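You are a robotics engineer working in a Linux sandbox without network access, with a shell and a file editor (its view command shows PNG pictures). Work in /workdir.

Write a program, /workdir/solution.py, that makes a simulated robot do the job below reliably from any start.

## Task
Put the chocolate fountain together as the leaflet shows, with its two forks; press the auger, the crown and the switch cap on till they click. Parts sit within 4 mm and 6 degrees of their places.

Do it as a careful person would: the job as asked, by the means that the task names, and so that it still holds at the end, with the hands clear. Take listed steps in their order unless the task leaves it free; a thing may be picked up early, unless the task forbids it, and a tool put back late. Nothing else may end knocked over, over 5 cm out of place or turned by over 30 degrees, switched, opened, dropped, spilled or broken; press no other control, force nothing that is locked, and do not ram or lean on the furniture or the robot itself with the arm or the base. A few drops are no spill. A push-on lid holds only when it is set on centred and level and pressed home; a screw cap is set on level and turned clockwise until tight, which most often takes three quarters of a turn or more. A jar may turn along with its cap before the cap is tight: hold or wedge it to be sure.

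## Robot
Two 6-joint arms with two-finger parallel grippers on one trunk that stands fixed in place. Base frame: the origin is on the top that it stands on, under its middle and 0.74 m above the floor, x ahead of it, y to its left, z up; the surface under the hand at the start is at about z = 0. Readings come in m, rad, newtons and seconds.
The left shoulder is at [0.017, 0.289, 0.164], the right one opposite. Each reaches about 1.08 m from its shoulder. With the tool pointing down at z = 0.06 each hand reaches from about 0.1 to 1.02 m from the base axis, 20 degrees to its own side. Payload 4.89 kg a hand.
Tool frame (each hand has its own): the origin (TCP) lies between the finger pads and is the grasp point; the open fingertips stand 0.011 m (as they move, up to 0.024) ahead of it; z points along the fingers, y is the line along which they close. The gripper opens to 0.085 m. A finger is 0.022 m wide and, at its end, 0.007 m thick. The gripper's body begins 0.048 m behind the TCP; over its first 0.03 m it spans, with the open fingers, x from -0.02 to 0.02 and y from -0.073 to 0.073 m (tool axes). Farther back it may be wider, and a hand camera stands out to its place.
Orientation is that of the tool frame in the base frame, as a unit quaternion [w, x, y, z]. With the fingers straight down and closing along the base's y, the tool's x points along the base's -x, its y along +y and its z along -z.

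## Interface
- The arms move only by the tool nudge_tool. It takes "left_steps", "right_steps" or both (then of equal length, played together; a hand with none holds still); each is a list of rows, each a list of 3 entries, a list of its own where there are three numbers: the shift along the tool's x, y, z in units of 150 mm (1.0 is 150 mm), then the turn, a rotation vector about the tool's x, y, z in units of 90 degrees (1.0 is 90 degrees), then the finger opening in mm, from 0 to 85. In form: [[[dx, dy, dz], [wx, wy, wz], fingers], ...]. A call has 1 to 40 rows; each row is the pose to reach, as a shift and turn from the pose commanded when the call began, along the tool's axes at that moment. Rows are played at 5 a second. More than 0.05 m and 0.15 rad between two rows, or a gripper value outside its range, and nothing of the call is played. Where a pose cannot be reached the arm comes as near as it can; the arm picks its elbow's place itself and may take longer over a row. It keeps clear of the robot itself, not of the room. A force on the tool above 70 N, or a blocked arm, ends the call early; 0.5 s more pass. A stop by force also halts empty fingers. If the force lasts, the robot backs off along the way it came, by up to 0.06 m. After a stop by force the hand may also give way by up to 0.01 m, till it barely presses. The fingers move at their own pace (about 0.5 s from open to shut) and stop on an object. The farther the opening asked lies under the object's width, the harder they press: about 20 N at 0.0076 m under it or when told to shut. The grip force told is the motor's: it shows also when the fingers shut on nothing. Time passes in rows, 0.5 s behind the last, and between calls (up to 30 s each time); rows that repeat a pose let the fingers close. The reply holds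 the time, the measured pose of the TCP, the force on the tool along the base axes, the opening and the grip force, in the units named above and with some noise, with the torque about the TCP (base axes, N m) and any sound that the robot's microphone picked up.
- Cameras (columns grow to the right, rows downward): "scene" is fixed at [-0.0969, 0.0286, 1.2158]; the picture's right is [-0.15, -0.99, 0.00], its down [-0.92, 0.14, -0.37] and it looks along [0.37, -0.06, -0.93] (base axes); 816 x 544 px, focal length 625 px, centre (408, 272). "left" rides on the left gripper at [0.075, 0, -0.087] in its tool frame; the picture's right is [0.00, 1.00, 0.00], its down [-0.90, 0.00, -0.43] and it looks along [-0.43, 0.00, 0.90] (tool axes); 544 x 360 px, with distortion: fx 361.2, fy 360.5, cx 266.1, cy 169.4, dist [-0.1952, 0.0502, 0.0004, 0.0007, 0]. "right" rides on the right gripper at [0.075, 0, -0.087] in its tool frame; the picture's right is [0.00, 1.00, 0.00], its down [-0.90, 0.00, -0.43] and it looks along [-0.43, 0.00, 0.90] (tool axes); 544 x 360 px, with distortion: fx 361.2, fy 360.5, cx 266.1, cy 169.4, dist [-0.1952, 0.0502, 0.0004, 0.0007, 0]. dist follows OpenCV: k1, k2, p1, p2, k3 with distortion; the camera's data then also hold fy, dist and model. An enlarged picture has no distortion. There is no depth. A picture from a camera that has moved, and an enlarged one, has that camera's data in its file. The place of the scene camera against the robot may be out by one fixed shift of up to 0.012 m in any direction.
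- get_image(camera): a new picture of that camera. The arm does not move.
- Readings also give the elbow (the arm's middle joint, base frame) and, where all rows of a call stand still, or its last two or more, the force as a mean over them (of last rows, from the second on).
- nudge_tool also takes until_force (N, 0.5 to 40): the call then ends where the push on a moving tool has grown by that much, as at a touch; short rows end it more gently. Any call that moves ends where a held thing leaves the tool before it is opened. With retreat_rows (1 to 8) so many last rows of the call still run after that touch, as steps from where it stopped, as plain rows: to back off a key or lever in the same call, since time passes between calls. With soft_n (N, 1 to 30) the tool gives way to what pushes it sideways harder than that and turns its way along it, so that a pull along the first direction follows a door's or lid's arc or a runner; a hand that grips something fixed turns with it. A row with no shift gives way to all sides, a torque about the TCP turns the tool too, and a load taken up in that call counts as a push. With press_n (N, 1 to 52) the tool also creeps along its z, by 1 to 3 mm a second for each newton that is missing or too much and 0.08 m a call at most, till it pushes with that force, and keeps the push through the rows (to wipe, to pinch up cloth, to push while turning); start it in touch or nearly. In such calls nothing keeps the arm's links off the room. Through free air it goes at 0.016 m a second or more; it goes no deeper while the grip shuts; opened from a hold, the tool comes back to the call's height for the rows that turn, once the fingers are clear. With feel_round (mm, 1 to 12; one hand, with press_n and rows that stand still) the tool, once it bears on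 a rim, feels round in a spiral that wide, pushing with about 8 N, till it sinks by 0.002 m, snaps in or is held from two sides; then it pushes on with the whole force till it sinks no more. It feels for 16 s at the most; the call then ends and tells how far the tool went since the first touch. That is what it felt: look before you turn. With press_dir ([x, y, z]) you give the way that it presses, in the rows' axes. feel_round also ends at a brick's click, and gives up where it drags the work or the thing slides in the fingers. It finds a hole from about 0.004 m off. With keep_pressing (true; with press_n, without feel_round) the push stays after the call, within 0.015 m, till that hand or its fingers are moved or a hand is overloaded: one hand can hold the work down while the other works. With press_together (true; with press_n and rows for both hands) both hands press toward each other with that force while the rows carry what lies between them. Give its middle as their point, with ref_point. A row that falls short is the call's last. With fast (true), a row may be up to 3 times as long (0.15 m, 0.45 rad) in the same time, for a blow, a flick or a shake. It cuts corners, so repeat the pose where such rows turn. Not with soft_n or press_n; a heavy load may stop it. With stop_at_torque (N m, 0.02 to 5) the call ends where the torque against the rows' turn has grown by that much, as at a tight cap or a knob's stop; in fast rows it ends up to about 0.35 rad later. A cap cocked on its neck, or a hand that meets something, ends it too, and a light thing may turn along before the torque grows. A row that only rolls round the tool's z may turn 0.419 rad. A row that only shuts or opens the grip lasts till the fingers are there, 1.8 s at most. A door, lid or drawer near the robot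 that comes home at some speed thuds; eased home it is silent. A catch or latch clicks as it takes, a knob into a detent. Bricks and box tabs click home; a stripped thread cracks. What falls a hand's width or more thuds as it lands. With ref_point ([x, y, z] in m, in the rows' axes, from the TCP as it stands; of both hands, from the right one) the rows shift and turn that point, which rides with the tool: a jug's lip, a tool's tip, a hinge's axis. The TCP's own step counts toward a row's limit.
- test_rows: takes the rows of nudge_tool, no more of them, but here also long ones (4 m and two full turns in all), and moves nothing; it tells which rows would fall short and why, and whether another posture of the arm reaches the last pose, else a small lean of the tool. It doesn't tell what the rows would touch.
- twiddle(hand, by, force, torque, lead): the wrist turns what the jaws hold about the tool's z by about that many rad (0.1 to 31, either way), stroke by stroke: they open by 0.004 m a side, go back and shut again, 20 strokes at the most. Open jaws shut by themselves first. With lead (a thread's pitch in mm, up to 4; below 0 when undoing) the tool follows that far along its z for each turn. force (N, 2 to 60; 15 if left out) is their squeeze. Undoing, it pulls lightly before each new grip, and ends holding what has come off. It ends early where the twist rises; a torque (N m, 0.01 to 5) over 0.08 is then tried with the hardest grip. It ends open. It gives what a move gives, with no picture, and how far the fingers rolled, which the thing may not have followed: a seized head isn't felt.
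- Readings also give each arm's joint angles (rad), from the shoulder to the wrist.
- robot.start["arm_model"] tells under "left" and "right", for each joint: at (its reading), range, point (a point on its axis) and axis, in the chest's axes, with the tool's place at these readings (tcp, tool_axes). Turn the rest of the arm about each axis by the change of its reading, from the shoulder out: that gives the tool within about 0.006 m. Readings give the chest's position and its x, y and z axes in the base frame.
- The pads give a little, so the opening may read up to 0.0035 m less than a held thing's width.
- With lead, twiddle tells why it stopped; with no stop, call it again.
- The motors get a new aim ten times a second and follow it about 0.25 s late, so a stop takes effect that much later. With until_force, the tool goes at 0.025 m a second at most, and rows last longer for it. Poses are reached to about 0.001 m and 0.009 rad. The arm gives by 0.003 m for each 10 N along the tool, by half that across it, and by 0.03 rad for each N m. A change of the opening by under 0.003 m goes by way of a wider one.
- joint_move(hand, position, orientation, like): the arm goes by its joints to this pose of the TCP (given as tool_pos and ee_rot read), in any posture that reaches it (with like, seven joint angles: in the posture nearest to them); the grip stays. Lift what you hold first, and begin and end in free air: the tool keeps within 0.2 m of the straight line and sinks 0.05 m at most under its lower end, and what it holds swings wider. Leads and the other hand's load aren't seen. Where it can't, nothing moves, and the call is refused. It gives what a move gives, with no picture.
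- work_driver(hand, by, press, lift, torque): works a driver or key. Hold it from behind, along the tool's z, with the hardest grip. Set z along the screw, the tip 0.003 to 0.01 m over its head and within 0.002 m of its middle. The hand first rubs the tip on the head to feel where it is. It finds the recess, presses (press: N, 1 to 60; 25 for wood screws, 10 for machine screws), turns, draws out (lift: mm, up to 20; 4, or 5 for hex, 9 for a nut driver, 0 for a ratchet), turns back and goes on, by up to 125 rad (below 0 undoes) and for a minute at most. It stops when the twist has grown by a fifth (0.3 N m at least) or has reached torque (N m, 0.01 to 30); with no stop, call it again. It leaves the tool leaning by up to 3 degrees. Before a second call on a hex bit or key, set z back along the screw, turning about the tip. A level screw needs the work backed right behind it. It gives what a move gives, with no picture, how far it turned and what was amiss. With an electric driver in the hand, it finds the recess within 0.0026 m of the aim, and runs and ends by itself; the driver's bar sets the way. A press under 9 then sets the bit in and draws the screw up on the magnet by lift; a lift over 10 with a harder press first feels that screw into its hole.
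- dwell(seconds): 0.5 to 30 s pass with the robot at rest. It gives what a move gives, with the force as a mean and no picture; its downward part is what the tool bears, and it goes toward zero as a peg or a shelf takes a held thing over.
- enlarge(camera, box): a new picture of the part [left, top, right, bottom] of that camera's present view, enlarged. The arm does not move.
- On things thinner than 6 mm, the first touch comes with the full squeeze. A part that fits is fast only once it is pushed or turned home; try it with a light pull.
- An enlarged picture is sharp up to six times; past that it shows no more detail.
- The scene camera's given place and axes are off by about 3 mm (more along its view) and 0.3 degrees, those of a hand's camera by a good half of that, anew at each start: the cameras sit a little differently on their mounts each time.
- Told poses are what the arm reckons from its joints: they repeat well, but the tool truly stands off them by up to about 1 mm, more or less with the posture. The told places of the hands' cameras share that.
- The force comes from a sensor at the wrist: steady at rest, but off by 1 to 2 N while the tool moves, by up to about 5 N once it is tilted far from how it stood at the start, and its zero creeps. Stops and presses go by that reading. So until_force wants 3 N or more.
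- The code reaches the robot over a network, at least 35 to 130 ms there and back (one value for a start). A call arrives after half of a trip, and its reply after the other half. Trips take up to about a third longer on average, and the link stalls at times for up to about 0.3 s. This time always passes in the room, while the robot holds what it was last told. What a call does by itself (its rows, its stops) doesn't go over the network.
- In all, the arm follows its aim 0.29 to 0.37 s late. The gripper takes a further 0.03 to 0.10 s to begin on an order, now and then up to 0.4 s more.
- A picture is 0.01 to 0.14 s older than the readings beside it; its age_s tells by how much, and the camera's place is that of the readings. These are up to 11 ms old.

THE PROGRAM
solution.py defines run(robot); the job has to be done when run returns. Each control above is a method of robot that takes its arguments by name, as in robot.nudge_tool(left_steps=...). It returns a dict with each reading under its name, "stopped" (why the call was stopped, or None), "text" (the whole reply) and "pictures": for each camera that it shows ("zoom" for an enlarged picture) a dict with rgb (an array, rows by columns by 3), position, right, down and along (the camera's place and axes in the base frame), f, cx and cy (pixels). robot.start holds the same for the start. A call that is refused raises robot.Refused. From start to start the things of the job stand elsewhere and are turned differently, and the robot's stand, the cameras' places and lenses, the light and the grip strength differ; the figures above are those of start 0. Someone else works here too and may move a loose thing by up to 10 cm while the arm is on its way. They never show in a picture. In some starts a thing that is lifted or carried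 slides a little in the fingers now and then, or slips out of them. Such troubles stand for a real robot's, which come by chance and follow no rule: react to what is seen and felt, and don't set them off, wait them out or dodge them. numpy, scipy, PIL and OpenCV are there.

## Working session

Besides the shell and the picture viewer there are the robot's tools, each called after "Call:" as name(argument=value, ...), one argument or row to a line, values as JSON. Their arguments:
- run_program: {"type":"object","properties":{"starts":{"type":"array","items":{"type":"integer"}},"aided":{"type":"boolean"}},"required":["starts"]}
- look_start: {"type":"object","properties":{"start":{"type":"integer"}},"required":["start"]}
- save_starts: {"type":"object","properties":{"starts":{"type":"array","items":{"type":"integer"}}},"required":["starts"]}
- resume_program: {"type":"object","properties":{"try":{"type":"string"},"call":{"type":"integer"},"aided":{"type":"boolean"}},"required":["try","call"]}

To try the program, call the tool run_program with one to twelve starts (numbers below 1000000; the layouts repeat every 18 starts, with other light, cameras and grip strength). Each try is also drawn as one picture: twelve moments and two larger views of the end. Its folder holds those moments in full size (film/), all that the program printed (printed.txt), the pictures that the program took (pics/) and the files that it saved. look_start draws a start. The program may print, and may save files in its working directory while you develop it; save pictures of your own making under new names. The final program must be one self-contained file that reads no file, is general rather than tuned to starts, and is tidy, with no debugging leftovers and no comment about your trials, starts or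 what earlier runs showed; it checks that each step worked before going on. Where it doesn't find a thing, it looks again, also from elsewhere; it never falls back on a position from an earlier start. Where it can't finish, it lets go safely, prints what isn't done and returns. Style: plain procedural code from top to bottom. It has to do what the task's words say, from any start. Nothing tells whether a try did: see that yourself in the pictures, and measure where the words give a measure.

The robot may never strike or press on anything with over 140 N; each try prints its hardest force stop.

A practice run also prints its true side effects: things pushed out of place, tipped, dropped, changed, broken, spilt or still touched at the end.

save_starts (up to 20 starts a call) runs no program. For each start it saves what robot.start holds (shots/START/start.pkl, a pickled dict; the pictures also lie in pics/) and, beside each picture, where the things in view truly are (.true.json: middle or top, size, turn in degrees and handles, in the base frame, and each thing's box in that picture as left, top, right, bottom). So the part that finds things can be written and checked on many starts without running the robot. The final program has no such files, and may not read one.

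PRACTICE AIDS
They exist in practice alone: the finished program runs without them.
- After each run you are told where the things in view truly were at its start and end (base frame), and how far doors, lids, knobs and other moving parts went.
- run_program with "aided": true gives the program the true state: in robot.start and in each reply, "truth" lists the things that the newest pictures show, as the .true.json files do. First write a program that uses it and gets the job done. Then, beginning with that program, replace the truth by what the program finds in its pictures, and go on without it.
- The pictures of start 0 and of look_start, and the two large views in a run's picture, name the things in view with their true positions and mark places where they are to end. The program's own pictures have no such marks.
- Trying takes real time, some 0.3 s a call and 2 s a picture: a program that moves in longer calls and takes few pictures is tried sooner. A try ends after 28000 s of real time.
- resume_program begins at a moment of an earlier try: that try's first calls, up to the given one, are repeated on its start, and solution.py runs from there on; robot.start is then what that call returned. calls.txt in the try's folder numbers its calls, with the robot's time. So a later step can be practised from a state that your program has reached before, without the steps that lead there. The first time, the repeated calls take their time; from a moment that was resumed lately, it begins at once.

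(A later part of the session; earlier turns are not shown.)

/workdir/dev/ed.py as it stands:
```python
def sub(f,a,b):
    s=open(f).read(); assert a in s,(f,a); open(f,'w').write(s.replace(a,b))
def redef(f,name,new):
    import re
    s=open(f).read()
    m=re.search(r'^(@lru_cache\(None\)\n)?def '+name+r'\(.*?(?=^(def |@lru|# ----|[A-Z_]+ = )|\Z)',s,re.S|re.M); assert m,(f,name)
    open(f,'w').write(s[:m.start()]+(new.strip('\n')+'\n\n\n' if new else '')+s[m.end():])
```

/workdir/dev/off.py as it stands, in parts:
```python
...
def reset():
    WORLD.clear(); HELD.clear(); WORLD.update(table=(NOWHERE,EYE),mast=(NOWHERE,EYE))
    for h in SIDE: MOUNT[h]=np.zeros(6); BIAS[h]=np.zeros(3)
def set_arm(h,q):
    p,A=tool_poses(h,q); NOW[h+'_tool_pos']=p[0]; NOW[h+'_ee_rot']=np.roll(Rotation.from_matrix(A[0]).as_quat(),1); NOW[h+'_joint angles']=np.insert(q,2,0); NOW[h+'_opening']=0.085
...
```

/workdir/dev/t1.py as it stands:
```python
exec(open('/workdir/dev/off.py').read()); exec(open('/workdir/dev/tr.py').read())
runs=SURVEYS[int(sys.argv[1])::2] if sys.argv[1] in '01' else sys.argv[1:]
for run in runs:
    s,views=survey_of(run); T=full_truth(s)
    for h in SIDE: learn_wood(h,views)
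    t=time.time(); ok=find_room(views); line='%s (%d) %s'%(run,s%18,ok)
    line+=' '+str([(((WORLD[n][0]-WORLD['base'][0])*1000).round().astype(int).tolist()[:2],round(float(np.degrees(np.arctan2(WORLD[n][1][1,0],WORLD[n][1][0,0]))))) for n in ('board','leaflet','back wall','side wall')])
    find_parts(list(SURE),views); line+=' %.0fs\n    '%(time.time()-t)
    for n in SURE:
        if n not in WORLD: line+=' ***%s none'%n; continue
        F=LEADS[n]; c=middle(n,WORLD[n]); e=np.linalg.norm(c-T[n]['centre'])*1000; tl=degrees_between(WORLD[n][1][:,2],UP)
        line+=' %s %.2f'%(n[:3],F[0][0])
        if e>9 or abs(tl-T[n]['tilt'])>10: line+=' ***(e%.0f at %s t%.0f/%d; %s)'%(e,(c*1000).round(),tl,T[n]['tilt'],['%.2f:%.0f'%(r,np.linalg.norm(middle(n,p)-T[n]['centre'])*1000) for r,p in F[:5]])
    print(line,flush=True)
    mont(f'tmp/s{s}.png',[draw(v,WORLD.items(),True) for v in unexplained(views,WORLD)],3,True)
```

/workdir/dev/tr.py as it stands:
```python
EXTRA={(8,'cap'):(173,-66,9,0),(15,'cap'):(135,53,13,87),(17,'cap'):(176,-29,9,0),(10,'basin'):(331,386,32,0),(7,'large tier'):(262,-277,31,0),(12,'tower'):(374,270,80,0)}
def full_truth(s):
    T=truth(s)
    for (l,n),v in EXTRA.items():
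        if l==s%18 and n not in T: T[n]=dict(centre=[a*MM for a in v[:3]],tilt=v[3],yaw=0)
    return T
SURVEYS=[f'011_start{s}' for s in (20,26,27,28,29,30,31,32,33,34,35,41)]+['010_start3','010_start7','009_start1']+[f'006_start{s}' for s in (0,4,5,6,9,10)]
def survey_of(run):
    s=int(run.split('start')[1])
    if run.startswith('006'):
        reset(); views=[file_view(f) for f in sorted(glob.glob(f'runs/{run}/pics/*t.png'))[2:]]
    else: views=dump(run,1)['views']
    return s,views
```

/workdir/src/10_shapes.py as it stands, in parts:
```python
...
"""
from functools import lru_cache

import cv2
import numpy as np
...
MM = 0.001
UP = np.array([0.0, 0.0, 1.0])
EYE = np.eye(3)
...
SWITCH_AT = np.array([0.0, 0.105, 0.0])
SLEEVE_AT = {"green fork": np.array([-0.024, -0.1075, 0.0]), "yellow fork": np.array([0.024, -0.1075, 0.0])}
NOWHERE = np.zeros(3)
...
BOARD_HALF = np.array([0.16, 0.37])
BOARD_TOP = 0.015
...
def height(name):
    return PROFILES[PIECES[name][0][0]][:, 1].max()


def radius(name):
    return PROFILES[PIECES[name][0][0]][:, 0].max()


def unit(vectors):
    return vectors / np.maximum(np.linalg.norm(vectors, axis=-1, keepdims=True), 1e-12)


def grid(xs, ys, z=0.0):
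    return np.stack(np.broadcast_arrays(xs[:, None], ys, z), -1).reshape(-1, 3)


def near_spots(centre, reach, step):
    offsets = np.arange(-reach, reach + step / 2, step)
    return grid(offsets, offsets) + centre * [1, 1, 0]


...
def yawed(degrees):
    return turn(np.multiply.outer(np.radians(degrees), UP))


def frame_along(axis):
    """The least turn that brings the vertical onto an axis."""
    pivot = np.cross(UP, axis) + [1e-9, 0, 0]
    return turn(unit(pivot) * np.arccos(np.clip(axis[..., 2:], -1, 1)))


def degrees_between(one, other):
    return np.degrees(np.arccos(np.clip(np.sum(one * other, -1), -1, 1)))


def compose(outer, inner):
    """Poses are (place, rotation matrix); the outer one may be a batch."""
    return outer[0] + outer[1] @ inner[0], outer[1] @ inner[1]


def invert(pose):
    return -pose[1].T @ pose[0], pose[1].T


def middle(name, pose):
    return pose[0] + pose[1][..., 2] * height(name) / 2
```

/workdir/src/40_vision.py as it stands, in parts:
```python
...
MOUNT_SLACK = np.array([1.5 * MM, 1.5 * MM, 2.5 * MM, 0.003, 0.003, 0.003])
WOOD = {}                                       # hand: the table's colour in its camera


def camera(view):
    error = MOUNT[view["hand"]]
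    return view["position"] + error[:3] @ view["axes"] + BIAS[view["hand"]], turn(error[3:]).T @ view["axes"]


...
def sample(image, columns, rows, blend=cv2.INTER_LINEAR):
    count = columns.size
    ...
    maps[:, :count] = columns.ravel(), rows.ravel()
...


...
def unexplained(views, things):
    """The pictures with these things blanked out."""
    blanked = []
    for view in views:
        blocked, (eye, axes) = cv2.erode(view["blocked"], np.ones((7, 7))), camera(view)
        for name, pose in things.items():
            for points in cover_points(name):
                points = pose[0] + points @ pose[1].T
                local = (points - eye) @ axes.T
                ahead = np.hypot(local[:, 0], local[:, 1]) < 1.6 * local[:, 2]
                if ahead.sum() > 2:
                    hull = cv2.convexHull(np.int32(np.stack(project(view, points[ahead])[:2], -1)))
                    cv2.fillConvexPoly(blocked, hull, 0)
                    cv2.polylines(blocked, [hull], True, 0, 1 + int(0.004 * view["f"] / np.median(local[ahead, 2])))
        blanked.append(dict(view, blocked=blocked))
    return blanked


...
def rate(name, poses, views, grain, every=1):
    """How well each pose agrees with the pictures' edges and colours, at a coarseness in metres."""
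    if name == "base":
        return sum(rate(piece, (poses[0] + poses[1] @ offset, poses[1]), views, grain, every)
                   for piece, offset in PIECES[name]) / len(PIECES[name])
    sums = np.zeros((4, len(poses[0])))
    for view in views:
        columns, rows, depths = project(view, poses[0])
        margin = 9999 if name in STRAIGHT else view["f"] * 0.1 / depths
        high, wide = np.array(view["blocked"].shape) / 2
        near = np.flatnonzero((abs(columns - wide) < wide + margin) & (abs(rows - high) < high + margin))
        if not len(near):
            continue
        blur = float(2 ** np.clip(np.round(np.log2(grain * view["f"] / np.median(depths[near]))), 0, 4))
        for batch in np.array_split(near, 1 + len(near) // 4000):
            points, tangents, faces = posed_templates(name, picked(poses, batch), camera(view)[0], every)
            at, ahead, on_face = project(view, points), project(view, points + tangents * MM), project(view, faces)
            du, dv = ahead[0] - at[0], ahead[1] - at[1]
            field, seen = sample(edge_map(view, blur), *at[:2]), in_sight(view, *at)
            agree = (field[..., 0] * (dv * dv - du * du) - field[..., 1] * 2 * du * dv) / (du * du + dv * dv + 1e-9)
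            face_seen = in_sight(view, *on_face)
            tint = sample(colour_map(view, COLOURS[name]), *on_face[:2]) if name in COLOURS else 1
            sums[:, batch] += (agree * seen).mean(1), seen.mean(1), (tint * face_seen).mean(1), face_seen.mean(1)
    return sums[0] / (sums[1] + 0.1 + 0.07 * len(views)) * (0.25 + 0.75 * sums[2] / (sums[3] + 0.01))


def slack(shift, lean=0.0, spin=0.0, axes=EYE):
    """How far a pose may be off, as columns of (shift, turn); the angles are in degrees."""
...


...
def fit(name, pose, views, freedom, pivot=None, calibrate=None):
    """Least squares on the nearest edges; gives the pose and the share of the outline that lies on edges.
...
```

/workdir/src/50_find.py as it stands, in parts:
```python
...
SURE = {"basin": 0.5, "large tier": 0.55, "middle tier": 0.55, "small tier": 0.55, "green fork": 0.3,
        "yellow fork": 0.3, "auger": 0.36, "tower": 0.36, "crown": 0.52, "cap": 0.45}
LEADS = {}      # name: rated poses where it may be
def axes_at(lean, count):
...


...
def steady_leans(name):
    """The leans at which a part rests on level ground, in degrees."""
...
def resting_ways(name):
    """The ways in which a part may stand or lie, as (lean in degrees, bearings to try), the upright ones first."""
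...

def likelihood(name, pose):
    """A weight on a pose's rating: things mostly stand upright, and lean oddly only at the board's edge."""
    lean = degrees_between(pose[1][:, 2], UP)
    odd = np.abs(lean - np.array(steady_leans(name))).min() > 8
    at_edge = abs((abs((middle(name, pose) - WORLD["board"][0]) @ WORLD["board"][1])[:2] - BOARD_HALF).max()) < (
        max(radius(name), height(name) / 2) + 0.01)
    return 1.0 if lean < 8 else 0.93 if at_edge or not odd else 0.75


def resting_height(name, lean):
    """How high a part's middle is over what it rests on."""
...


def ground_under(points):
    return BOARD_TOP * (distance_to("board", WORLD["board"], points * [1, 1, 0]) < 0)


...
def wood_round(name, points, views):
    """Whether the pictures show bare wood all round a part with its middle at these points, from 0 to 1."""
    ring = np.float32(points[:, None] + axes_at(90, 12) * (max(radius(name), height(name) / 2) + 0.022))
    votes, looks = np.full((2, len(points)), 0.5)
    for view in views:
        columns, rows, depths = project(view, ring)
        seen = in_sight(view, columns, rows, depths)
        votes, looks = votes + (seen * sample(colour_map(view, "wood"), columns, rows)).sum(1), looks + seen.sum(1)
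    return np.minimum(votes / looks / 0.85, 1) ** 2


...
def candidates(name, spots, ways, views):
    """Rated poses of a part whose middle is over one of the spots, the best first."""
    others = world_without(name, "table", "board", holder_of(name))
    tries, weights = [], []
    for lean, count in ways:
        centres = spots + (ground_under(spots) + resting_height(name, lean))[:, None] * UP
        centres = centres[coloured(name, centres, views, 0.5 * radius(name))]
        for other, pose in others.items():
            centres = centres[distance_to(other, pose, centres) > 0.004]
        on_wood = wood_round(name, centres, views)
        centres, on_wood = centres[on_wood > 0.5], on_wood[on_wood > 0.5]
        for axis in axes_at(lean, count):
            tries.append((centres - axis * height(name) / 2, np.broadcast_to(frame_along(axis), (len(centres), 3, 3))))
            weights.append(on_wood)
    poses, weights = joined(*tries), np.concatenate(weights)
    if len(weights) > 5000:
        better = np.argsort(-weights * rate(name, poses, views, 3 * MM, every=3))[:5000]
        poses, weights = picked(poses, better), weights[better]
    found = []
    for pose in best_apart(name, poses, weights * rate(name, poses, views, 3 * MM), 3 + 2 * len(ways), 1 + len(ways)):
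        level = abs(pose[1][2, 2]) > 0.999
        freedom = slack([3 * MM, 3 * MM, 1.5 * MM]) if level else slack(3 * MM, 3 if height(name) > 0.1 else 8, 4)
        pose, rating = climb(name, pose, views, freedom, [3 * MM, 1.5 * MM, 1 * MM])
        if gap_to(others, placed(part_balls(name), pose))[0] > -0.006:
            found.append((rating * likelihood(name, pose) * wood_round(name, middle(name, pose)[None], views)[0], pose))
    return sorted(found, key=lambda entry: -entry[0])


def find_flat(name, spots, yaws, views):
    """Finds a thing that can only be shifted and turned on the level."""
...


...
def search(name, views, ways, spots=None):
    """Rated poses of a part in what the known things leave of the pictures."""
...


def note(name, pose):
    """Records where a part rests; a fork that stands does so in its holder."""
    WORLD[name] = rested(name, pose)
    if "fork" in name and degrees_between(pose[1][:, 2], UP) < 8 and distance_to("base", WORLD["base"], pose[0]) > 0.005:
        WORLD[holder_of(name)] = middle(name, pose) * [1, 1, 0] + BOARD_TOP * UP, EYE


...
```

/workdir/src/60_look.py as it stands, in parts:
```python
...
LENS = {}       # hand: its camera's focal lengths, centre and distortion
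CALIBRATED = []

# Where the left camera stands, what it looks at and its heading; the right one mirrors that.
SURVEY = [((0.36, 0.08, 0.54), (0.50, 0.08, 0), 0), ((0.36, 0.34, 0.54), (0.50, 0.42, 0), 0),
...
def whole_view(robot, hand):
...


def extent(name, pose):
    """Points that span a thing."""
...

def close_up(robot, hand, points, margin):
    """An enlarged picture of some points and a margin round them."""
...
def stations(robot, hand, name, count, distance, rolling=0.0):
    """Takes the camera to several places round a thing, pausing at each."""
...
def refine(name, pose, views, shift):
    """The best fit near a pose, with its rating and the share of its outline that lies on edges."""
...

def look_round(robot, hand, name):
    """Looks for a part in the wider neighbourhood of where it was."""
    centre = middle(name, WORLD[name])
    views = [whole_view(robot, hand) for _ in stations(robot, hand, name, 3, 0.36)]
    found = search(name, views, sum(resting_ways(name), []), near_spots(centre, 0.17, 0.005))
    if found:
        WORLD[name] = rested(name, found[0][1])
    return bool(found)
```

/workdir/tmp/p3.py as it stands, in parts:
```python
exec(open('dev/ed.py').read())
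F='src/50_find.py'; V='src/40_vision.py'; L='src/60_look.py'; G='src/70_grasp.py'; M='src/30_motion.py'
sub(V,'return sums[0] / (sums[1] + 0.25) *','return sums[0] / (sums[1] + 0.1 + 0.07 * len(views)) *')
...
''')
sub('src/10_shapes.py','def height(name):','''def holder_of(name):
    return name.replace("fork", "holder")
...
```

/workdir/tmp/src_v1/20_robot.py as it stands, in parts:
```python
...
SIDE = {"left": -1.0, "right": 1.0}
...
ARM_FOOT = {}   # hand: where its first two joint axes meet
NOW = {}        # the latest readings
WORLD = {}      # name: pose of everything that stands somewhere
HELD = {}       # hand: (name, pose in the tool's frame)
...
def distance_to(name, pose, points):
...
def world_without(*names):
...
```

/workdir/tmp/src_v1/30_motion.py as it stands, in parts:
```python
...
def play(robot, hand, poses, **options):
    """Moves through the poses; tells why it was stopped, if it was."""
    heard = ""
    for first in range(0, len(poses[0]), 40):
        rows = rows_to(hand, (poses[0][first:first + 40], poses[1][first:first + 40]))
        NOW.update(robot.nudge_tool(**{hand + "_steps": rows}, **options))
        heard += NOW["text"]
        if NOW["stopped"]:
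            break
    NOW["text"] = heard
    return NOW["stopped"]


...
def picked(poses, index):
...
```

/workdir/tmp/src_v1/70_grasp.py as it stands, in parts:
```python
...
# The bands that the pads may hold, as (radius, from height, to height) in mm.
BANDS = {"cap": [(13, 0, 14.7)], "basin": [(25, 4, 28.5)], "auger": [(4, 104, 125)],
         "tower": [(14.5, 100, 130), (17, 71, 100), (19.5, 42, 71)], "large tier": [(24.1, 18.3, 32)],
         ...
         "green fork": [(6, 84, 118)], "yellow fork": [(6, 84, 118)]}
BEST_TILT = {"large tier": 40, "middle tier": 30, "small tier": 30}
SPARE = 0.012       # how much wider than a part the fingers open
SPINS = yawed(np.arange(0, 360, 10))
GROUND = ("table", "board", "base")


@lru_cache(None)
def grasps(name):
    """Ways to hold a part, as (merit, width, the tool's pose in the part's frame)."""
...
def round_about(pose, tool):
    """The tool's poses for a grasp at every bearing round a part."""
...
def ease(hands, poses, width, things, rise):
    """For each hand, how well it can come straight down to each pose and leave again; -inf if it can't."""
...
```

```bash
cd /workdir; cat > tmp/p4.py <<'EOF'
exec(open('dev/ed.py').read())
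V='src/40_vision.py'
sub(V,'''                    cv2.fillConvexPoly(blocked, hull, 0)
                    cv2.polylines(blocked, [hull], True, 0, 1 + int(0.004 * view["f"] / np.median(local[ahead, 2])))''',
'''                    cv2.fillConvexPoly(blocked, hull, BLANK)
                    cv2.polylines(blocked, [hull], True, BLANK, 1 + int(0.005 * view["f"] / np.median(local[ahead, 2])))''')
sub(V,'''            sums[:, batch] += (agree * seen).mean(1), seen.mean(1), (tint * face_seen).mean(1), face_seen.mean(1)''',
'''            counted = seen + 0.5 * (sample(view["blocked"], *at[:2], cv2.INTER_NEAREST) == BLANK)
            sums[:, batch] += (agree * seen).mean(1), counted.mean(1), (tint * face_seen).mean(1), face_seen.mean(1)''')
sub(V,'''

def camera(view):''','''
BLANK = -1.0                                    # marks pixels that show a thing already known


def camera(view):''')
sub(V,'''in its camera

BLANK''','''in its camera
BLANK''')
EOF
python3 tmp/p4.py; export OMP_NUM_THREADS=1 OPENBLAS_NUM_THREADS=1; python3 dev/t1.py 0 > tmp/o0 2>&1 & python3 dev/t1.py 1 > tmp/o1 2>&1; wait; cat tmp/o0 tmp/o1 | sed 's/, (\[2[0-9][0-9].*)\]//' | paste - -
```

```text
011_start20 (2) True [([20, -2], 0) 18s	     bas 0.69 lar 0.69 mid 0.71 sma 0.69 gre 0.49 yel 0.53 aug 0.52 tow 0.40 cro 0.51 cap 0.54
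011_start27 (9) True [([20, 0], 0) 20s	     bas 0.67 lar 0.67 mid 0.70 sma 0.69 gre 0.49 yel 0.56 aug 0.51 tow 0.38 cro 0.42 ***(e14 at [180. -19.  25.] t97/74; ['0.42:13', '0.30:3', '0.27:9', '0.26:23', '0.26:5']) cap 0.64
011_start29 (11) True [([20, 0], 0) 14s	     bas 0.64 lar 0.57 mid 0.68 sma 0.57 gre 0.51 yel 0.50 aug 0.56 tow 0.36 cro 0.61 cap 0.48
011_start31 (13) True [([20, 0], 0) 14s	     bas 0.64 ***(e9 at [224. 203.  41.] t4/0; ['0.64:9', '0.62:2', '0.55:12', '0.28:15', '0.17:564']) lar 0.72 mid 0.68 sma 0.69 gre 0.55 yel 0.53 aug 0.55 tow 0.38 cro 0.62 cap 0.49
011_start33 (15) True [([20, 0], 0) 16s	     bas 0.68 lar 0.70 mid 0.70 sma 0.66 gre 0.51 yel 0.56 aug 0.46 tow 0.36 cro 0.61 cap 0.48
011_start35 (17) True [([20, 0], 0) 18s	     bas 0.64 lar 0.60 mid 0.66 sma 0.65 gre 0.47 yel 0.48 aug 0.52 tow 0.33 cro 0.60 cap 0.47 ***(e5 at [175. -31.  13.] t49/0; ['0.47:3', '0.45:2', '0.45:2', '0.45:2', '0.44:1'])
010_start3 (3) True [([20, 0], 0) 18s	     bas 0.63 lar 0.69 mid 0.70 sma 0.53 gre 0.47 yel 0.55 aug 0.45 tow 0.39 cro 0.60 cap 0.47
009_start1 (1) True [([20, 0], 0) 13s	     bas 0.64 lar 0.72 mid 0.69 sma 0.62 gre 0.47 yel 0.53 aug 0.47 tow 0.42 cro 0.57 cap 0.59
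006_start4 (4) True [([20, 0], 0) 16s	     bas 0.65 lar 0.70 mid 0.63 sma 0.57 gre 0.40 yel 0.43 aug 0.43 tow 0.30 cro 0.52 cap 0.49
006_start6 (6) True [([20, 0], 0) 15s	     bas 0.66 lar 0.63 mid 0.64 sma 0.70 gre 0.49 yel 0.52 aug 0.58 tow 0.37 cro 0.59 cap 0.53
006_start10 (10) True [([20, 0], 0) 15s	     bas 0.67 lar 0.69 mid 0.73 sma 0.63 gre 0.51 yel 0.49 aug 0.50 tow 0.32 cro 0.60 cap 0.55
011_start26 (8) True [([20, 0], 0) 20s	     bas 0.64 lar 0.66 mid 0.54 sma 0.68 gre 0.53 yel 0.52 aug 0.42 tow 0.48 cro 0.52 cap 0.57
011_start28 (10) True [([20, 0], 0) 16s	     bas 0.66 lar 0.68 mid 0.70 sma 0.64 gre 0.48 yel 0.47 aug 0.51 tow 0.27 cro 0.61 cap 0.56
011_start30 (12) True [([20, -2], 0) 14s	     bas 0.65 lar 0.64 mid 0.64 sma 0.57 gre 0.57 yel 0.52 aug 0.50 tow 0.43 cro 0.54 cap 0.38 ***(e3 at [536. 193.  13.] t97/87; ['0.38:3', '0.37:2', '0.33:2', '0.28:1', '0.28:4'])
011_start32 (14) True [([20, 0], 0) 19s	     bas 0.65 lar 0.59 mid 0.76 sma 0.74 gre 0.48 yel 0.58 aug 0.57 tow 0.45 cro 0.41 cap 0.56
011_start34 (16) True [([20, 2], 0) 17s	     bas 0.67 lar 0.59 mid 0.71 sma 0.58 gre 0.46 yel 0.42 aug 0.42 tow 0.46 cro 0.56 cap 0.60
011_start41 (5) True [([20, 0], 0) 16s	     bas 0.66 lar 0.65 mid 0.64 sma 0.68 gre 0.51 yel 0.58 aug 0.53 tow 0.32 ***(e10 at [ -8. 184.  21.] t90/95; ['0.32:10', '0.26:6', '0.24:6', '0.24:14', '0.16:25']) cro 0.64 cap 0.58
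010_start7 (7) True [([18, 0], 1) 20s	     bas 0.60 lar 0.69 mid 0.63 sma 0.59 gre 0.39 yel 0.48 aug 0.39 tow 0.39 cro 0.47 cap 0.37 ***(e364 at [298. 334.  28.] t90/0; ['0.37:364', '0.33:4', '0.30:5', '0.29:5', '0.27:5'])
006_start0 (0) True [([20, 0], 0) 13s	     bas 0.62 lar 0.61 mid 0.73 sma 0.62 gre 0.52 yel 0.63 aug 0.55 tow 0.44 cro 0.70 cap 0.65
006_start5 (5) True [([20, 0], 0) 15s	     bas 0.64 lar 0.65 mid 0.63 sma 0.70 gre 0.51 yel 0.62 aug 0.55 tow 0.34 ***(e10 at [ -7. 184.  21.] t90/95; ['0.34:10', '0.28:6', '0.27:5', '0.21:20', '0.16:59']) cro 0.59 cap 0.51
006_start9 (9) True [([20, -2], 1) 17s	     bas 0.65 lar 0.63 mid 0.62 sma 0.58 gre 0.40 yel 0.48 aug 0.37 tow 0.48 cro 0.27 ***(e332 at [498. -45.  36.] t75/74; ['0.27:332', '0.24:763', '0.23:5', '0.21:12', '0.19:779']) cap 0.47
```

```bash
cd /workdir; cat > tmp/p5.py <<'EOF'
exec(open('dev/ed.py').read())
F='src/50_find.py'; V='src/40_vision.py'; L='src/60_look.py'; G='src/70_grasp.py'; M='src/30_motion.py'; S='src/10_shapes.py'
sub(S,'from functools import lru_cache\n','from functools import lru_cache\nfrom itertools import islice\n')
sub(S,'def unit(vectors):','''def half_size(name):
    return max(radius(name), height(name) / 2)


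def unit(vectors):''')
sub(S,'def compose(outer, inner):','''def lean_of(pose):
    return degrees_between(pose[1][..., 2], UP)


def compose(outer, inner):''')
sub(F,'(max(radius(name), height(name) / 2) + 0.022)','(half_size(name) + 0.022)')
redef(F,'likelihood','''
def past_edge(points):
    """How far points are outside the board's edge; negative over the board."""
    return (abs((points - WORLD["board"][0]) @ WORLD["board"][1])[..., :2] - BOARD_HALF).max(-1)


def likelihood(name, pose):
    """A weight on a pose's rating: things mostly stand upright, and lean oddly only at the board's edge."""
    odd = np.abs(lean_of(pose) - np.array(steady_leans(name))).min() > 8
    at_edge = abs(past_edge(middle(name, pose))) < half_size(name) + 0.01
    return 1.0 if lean_of(pose) < 8 else 0.93 if not odd else 0.85 if at_edge else 0.75
''')
redef(F,'ground_under','''
def resting_poses(name, spots, axis):
    """Poses of a part with this axis that rests on the table or the board, its middle over the spots."""
    level = BOARD_TOP * (past_edge(spots) < 0) + resting_height(name, degrees_between(axis, UP))
    return (spots * [1, 1, 0] + level[:, None] * UP - axis * height(name) / 2,
            np.broadcast_to(frame_along(axis), (len(spots), 3, 3)))
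''')
sub(F,'''        centres = spots + (ground_under(spots) + resting_height(name, lean))[:, None] * UP
''','''        centres = middle(name, resting_poses(name, spots, axes_at(lean, 1)[0]))
''')
sub(F,'''            tries.append((centres - axis * height(name) / 2, np.broadcast_to(frame_along(axis), (len(centres), 3, 3))))
''','''            tries.append(resting_poses(name, centres, axis))
''')
sub(F,'degrees_between(pose[1][:, 2], UP) < 8 and','lean_of(pose) < 8 and')
redef(L,'examine','''
def flipped(name, pose):
    """The pose end for end, tipped so that the part rests as it would."""
    axis = pose[1][:, 2] * [-1, -1, 1]
    return middle(name, pose) - axis * height(name) / 2, frame_along(axis)


def identify(name, views):
    """The pose that explains close pictures of a part best, with its rating and quality."""
    def worth(entry):
        return (entry[1] + entry[2]) * likelihood(name, entry[0])

    found = search(name, views, sum(resting_ways(name), []), near_spots(middle(name, WORLD[name]), 0.018, 0.003))
    fits = [refine(name, pose, views, 2.5 * MM) for pose in [WORLD[name]] + [pose for _, pose in found[:4]]]
    best = max(fits, key=worth)
    if lean_of(best[0]) > 60:
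        best = max(best, refine(name, flipped(name, best[0]), views, 4 * MM), key=worth)
    return best


def examine(robot, hand, name):
    """Looks closely where a part is thought to be, twice as long if it doesn't stand; gives the pictures if it is there."""
    places, views = stations(robot, hand, name, 4, 0.2 + half_size(name) / 2), []
    for _ in range(2):
        views += [close_up(robot, hand, extent(name, WORLD[name]), 0.018) for _ in islice(places, 2)]
        if not views:
            return None
        pose, rating, quality = identify(name, views)
        if rating < 0.5 * SURE[name] or quality < 0.3:
            return None
        note(name, pose)
        if lean_of(pose) < 20:
            break
    return views
''')
redef(L,'look_round','''
def look_round(robot, hand, name):
    """Looks for a part in the wider neighbourhood of where it was."""
    spots = near_spots(middle(name, WORLD[name]), 0.2, 0.005)
    views = [whole_view(robot, hand) for _ in stations(robot, hand, name, 3, 0.38)]
    LEADS[name] = search(name, views, sum(resting_ways(name), []), spots)


def loose_parts():
    return [name for name in SURE if name not in MOUNTED and name not in dict(HELD.values())]


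def find_base_again(robot, hand):
    """Measures where the base is now, and moves what is mounted on it along."""
    views = [whole_view(robot, hand) for _ in stations(robot, hand, "base", 3, 0.36)]
    old = WORLD["base"]
    spots = near_spots(old[0], 0.11, 0.005) + BOARD_TOP * UP
    yaws = np.degrees(np.arctan2(old[1][1, 0], old[1][0, 0])) + np.arange(-30, 31, 3.0)
    if views:
        new, quality = fit("base", find_flat("base", spots, yaws, views)[0], views, slack([2 * MM, 2 * MM, 0], spin=0.5))
        if quality > 0.25:
            for name in ["base"] + MOUNTED:
                WORLD[name] = compose(new, compose(invert(old), WORLD[name]))
''')
sub(L,'CALIBRATED = []\n','CALIBRATED = []\nMOUNTED = []    # the parts that are on the fountain\n')
sub(M,'''        NOW.update(robot.nudge_tool(**{hand + "_steps": rows}, **options))
''','''        try:
            NOW.update(robot.nudge_tool(**{hand + "_steps": rows}, **options))
        except robot.Refused:
            NOW.update(text="", stopped="refused")
''')
sub(G,'"basin": [(25, 4, 28.5)]','"basin": [(26.4, 4, 28.5)]')
sub(G,'BEST_TILT = {"large tier"','BEST_TILT = {"basin": 20, "large tier"')
sub(G,'GROUND = ("table", "board", "base")\n','GROUND = ("table", "board", "base")\nSHUNNED = []        # tool poses at which a grasp has failed\n')
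redef(G,'plans','''
def plans(name, start, goal, rise, things):
    """Ways to take a part from one pose to another, the best first.

    Each is (merit, hand, width, the tool's pose in the part's frame, the goal)."""
    found = []
    for merit, width, tool in grasps(name):
        if len(found) > 8 and merit < sorted(plan[0] for plan in found)[-3]:
            break
        takes = round_about(start, tool)
        take_merits = ease(SIDE, takes, width, things, 0.06)
        able = [hand for hand in SIDE if np.isfinite(take_merits[hand]).any()]
        put_merits = ease(able, round_about(goal, tool), width, things, rise) if able else {}
        for hand in able:
            for place, axes in SHUNNED:
                take_merits[hand] -= 2 * ((np.linalg.norm(takes[0] - place, axis=1) < 0.02)
                                          & (np.abs(takes[1] - axes).max((1, 2)) < 0.45))
            for take in np.argsort(-take_merits[hand])[:3]:
                total = merit + take_merits[hand][take] + put_merits[hand].max()
                if np.isfinite(total):
                    found.append((total, hand, width, compose(invert(start), picked(takes, take)), goal))
    return sorted(found, key=lambda plan: -plan[0])


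def free_spots(name, centre, things):
    """A few level places on or beside the board with plenty of room, the better and nearer ones first."""
    spots = compose(WORLD["board"], (grid(np.arange(-0.24, 0.25, 0.02), np.arange(-0.48, 0.49, 0.02), 0.03).T, EYE))[0].T
    return spots
''')
redef(G,'free_spots','''
def free_spots(name, centre, things):
    """A few level places on or beside the board with plenty of room, the better and nearer ones first."""
    spots = grid(np.arange(-0.24, 0.25, 0.02), np.arange(-0.48, 0.49, 0.02), 0.03) @ WORLD["board"][1].T + WORLD["board"][0]
    spots = spots[abs(past_edge(spots)) > half_size(name) + 0.01]
    room = np.min([distance_to(other, pose, spots) for other, pose in things.items() if other not in ("table", "board")]
                  + [np.linalg.norm((spots - foot)[:, :2], axis=1) - 0.15 for foot in ARM_FOOT.values()], 0)
    merits = np.where(room > half_size(name) + 0.02, np.minimum(room - half_size(name), 0.09), -np.inf)
    merits -= 0.08 * np.linalg.norm(spots - centre, axis=1)
    for _ in range(4):
        best = np.argmax(merits)
        if np.isfinite(merits[best]):
            yield spots[best]
        merits[np.linalg.norm(spots - spots[best], axis=1) < 0.1] = -np.inf


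def resting_goals(name, spot):
    """The poses in which a part can be left at a spot, the upright one first."""
    axes = np.r_[[UP], axes_at(steady_leans(name)[1], 8)][("fork" in name):]
    return [picked(resting_poses(name, spot[None], axis), 0) for axis in axes]
''')
EOF
python3 tmp/p5.py; cat > src/80_work.py <<'EOF'
# ---------------------------------------------------------------------------
# Choosing the next move
# ---------------------------------------------------------------------------

# The leaflet's steps: what each part goes onto, where on the base, its foot's height over the board once it is
# seated, and the height of what it has to pass over.
STEPS = {"cap": ("switch", SWITCH_AT, 0.0165, 0.024),
         "basin": ("motor", NOWHERE, 0.058, 0.081),
         "auger": ("motor", NOWHERE, 0.0705, 0.092),
         "tower": ("basin", NOWHERE, 0.062, 0.195),
         "large tier": ("tower", NOWHERE, 0.092, 0.195),
         "middle tier": ("tower", NOWHERE, 0.1215, 0.195),
         "small tier": ("tower", NOWHERE, 0.150, 0.195),
         "crown": ("tower", NOWHERE, 0.1845, 0.195),
         "green fork": ("sleeve", SLEEVE_AT["green fork"], 0.013, 0.063),
         "yellow fork": ("sleeve", SLEEVE_AT["yellow fork"], 0.013, 0.063)}
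CLICKING = ("cap", "auger", "crown")
HOVER = 0.016
EASY = -1.5         # a plan of this merit is taken without looking for a better one


def target_of(name):
    """The pose of what a part goes onto."""
    onto, at, _, _ = STEPS[name]
    return WORLD[onto] if onto in MOUNTED else compose(WORLD["base"], (at, EYE))


def seat_of(name):
    return target_of(name)[0] * [1, 1, 0] + (BOARD_TOP + STEPS[name][2]) * UP, EYE


def hover_rise(name):
    return STEPS[name][3] + HOVER - STEPS[name][2]


def best_of(options):
    return max(options, key=lambda option: option[0], default=(-np.inf, None))


def straight_plan(name, start, things):
    """The best plan that takes a part to its seat, with its merit."""
    return best_of([(plan[0], plan) for plan in plans(name, start, seat_of(name), hover_rise(name), things)])


def shifting_plan(name, things, keep_clear=()):
    """The best plan that leaves a part at a free spot from where it can go straight to its seat, with its merit."""
    start, options = WORLD[name], []
    if plans(name, start, start, 0.05, things):
        for spot in free_spots(name, middle(name, start), things):
            for goal in resting_goals(name, spot):
                for plan in plans(name, start, goal, 0.05, things)[:1]:
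                    options.append((min(plan[0], straight_plan(name, goal, things)[0]), plan))
                if lean_of(goal) < 1 and best_of(options)[0] > EASY:
                    break
            if best_of(options)[0] > EASY:
                break
    return best_of(options)


def next_move(name):
    """Which part to take now, by which plan, and whether that leads to its seat.

    A part that can't go straight there is first put down in a better way, or a neighbour is moved aside."""
    things = world_without(name)
    merit, plan = straight_plan(name, WORLD[name], things)
    moves = [(merit, (name, plan, True))]
    if merit < EASY:
        merit, plan = shifting_plan(name, things)
        moves.append((merit - 0.7, (name, plan, False)))
    apart = {other: np.linalg.norm(middle(other, WORLD[other]) - middle(name, WORLD[name])) - half_size(other)
             for other in loose_parts() if other in things}
    for other in sorted(apart, key=lambda other: apart[other] + ("fork" in other)):
        if best_of(moves)[0] < EASY - 0.7 and apart[other] < 0.15:
            without = world_without(name, other)
            gain = max(straight_plan(name, WORLD[name], without)[0], shifting_plan(name, without)[0] - 0.7)
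            if gain - 0.7 > best_of(moves)[0]:
                merit, plan = shifting_plan(other, world_without(other))
                moves.append((min(merit, gain) - 0.7, (other, plan, False)))
    merit, move = best_of(moves)
    return move if np.isfinite(merit) else None


EOF
cat > dev/t2.py <<'EOF'
exec(open('/workdir/dev/off.py').read()); exec(open('/workdir/dev/tr.py').read())
def true_world(s):
    reset(); MOUNTED.clear(); T=full_truth(s); b=np.array(T['base']['centre'])*[1,1,0] if 'base' in T else np.array([0.333,0.04,0])
    WORLD.update({'base':(b+BOARD_TOP*UP,EYE),'board':(b+[0.02,0,0],EYE),'back wall':(b+[0.414,0,0],EYE),'side wall':(b+[0,0.604,0],EYE)})
    if 'leaflet' in T: WORLD['leaflet']=(np.array(T['leaflet']['centre'])*[1,1,0]-[0.096,0,0],yawed(T['leaflet']['yaw']+90))
    for n in SURE:
        t=T[n]; ax=UP
        if t['tilt']>5:
            a=np.radians(t['yaw']-90); l=np.radians(t['tilt'])
            if t['tilt']<60:
                d=(np.array(t['centre'])-WORLD['board'][0])[:2]; k=np.argmax(abs(d)-BOARD_HALF); a=np.arctan2(*(np.sign(d)*np.eye(2)[k])[::-1])
            ax=np.array([np.sin(l)*np.cos(a),np.sin(l)*np.sin(a),np.cos(l)])
        note(n,(np.array(t['centre'])-ax*height(n)/2,frame_along(ax)))
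    for h in SIDE: set_arm(h,np.array([0,-.55,1.75,1.2,1.57,0]))
    return T
def tilt_of(plan): A=plan[3][1]; return np.degrees(np.arctan2(np.hypot(*A[:2,2]),-A[2,2]))*np.sign(A[2,0] if abs(A[2,0])>1e-6 else 1)
def solve(n,verbose=True):
    out=''
    for k in range(4):
        t=time.time(); m=next_move(n)
        if not m: return out+'%s NONE(%.0fs)'%(n,time.time()-t),False
        o,plan,seat=m
        out+='%s %s %.1f t%.0f%s'%(o[:3]+o[-1],plan[1][0],plan[0],tilt_of(plan),'(%.0fs)'%(time.time()-t) if time.time()-t>8 else '')
        WORLD[o]=plan[4]
        if seat: MOUNTED.append(n); return out,True
        out+=' ->%s l%.0f; '%((middle(o,plan[4])[:2]*1000).round().astype(int).tolist(),lean_of(plan[4]))
    return out+'LOOP',False
if __name__=='__main__':
  for s in map(int,sys.argv[1:]):
    T=true_world(s); line='start %d: '%s; t=time.time()
    for n in STEPS:
        o,ok=solve(n); line+=o+' | '
        if not ok: WORLD[n]=seat_of(n); MOUNTED.append(n)
    print(line,'%.0fs'%(time.time()-t),flush=True)
EOF
export OMP_NUM_THREADS=1 OPENBLAS_NUM_THREADS=1; python3 dev/t2.py 0 2 4 6 8 10 12 14 16 > tmp/o0 2>&1 & python3 dev/t2.py 1 3 5 7 9 11 13 15 17 > tmp/o1 2>&1; wait; cat tmp/o0 tmp/o1
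```

```text
Still running in the background as job /tmp/bash_jobs.1000/8f7e545c07f0 (pid 3171).
```

```bash
cd /workdir; cat tmp/o0 tmp/o1
```

```text
start 0: capp l 1.6 t0 | basn r 2.8 t20 | augr l 3.2 t0 | towr l 2.1 t0 | larr l 0.9 t40 | midr r 0.9 t30 | smar r 0.8 t30 | cron r -0.7 t0 | grek l 3.4 t0 | yelk l 3.4 t0 |  11s
start 2: capp r 1.9 t0 | basn r 3.0 t20 | augr r 3.2 t0 | towr l 2.1 t0 | larr l 1.0 t40 | midr l 0.9 t30 | smar l 1.0 t30 | cron l 0.2 t50 | grek l 3.4 t0 | yelk r 3.4 t0 |  11s
start 4: capp r 1.9 t0 | basn r 2.8 t20 | augr r 3.2 t0 | towr l -1.5 t-110(152s) ->[593, 430] l95; towr l -0.9 t80 | larr l 1.0 t40 | midr l 0.9 t30 | smar r 0.9 t30 | cron r 1.4 t0 | grek r 3.4 t0 | yelk l 3.4 t0 |  158s
start 6: capp l 1.9 t0 | basn r 2.9 t20 | augr r 3.2 t0 | towr l -1.8 t-100(150s) ->[593, 300] l95; towr l -1.5 t90 | larr l 0.9 t40 | midr r 0.5 t40 | smar l 1.0 t30 | cron r 1.1 t0 | grek l 3.4 t0 | yelk r 3.4 t0 |  157s
start 8: capp l 1.1 t0 | basn r 2.9 t20 | augr l 3.2 t0 | towr r 2.1 t0 | larr l 0.9 t40 | midr l 0.7 t10 | smar r 1.0 t30 | cron l 1.2 t10 | grek l 3.4 t0 | yelk r 3.4 t0 |  9s
start 10: capp r 1.9 t0 | basn l 2.8 t20 | augr r 3.2 t0 | towr l -1.7 t-100(129s) ->[593, 400] l95; towr l -1.2 t80 | larr r 1.0 t40 | midr l 0.9 t30 | smar r 1.0 t30 | cron r 1.4 t0 | grek l 3.4 t0 | yelk r 3.4 t0 |  135s
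start 1: capp r 1.8 t0 | basn r 3.0 t20 | augr r 3.2 t0 | towr l 2.1 t0 | larr r 1.0 t40 | midr l 0.9 t30 | smar r 0.9 t30 | cron l 1.4 t0 | grek l 3.4 t0 | yelk r 3.4 t0 |  9s
start 3: capp r 1.9 t0 | basn l 2.8 t20 | augr r 3.2 t0 | towr l 2.1 t0 | larr r 1.0 t40 | midr l 0.9 t30 | smar r 1.0 t30 | cron l 1.4 t0 | grek l 3.4 t0 | yelk r 3.4 t0 |  9s
start 5: capp r 1.9 t0 | basn r 2.8 t20 | augr l 3.2 t0 | towr l 1.0 t-30 | larr r -0.3 t40 | midr l 0.7 t10 | smar l 0.8 t30 | cron r 1.4 t0 | grek l 3.4 t0 | yelk l 3.4 t0 |  9s
start 7: capp r 1.9 t0 | basn r 2.9 t20 | augr r 3.2 t0 | towr l 2.0 t0 | larr r 0.9 t40 | midr l 0.9 t30 | smar l 1.0 t30 | cron r 1.0 t10 | grek l 3.4 t0 | yelk r 3.4 t0 |  10s
start 9: capp r 1.8 t0 | basn r 2.9 t20 | augr r 3.2 t0 | towr l 2.0 t0 | larr r 1.0 t40 | midr l 0.9 t30 | smar l 1.0 t30 | cron r -1.3 t-50 | grek l 3.4 t0 | yelk r 3.4 t0 |  10s
start 11: capp l 1.9 t0 | basn r 2.9 t20 | augr r 3.2 t0 | towr l 2.1 t0 | larr l 1.0 t40 | midr l 0.9 t30 | smar r 0.9 t30 | cron l 1.4 t0 | grek l 3.4 t0 | yelk r 3.4 t0 |  9s
start 13: augr r 3.2 t0 ->[593, -480] l0; capp l 1.1 t0 | basn r 3.0 t20 | augr r 3.2 t0 | towr l 2.1 t0 | larr r 0.9 t40 | midr r 0.9 t30 | smar r 1.0 t30 | cron r 1.4 t0 | grek l 3.4 t0 | yelk r 3.4 t0 |  13s
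start 15: cap NONE(1s) | basn r 2.9 t20 | augr r 3.2 t0 | towr l 2.1 t0 | larr r 1.0 t40 | midr l 0.9 t30 | smar l 1.0 t30 | cron l 1.4 t0 | grek l 3.4 t0 | yelk r 3.4 t0 |  10s
start 17: capp l 1.2 t0 | basn r 3.0 t20 | augr r 3.2 t0 | towr l 2.1 t0 | larr l 0.8 t40 | midr l 0.9 t30 | smar r 1.0 t30 | cron l 1.0 t0 | grek l 3.4 t0 | yelk r 3.4 t0 |  10s
```

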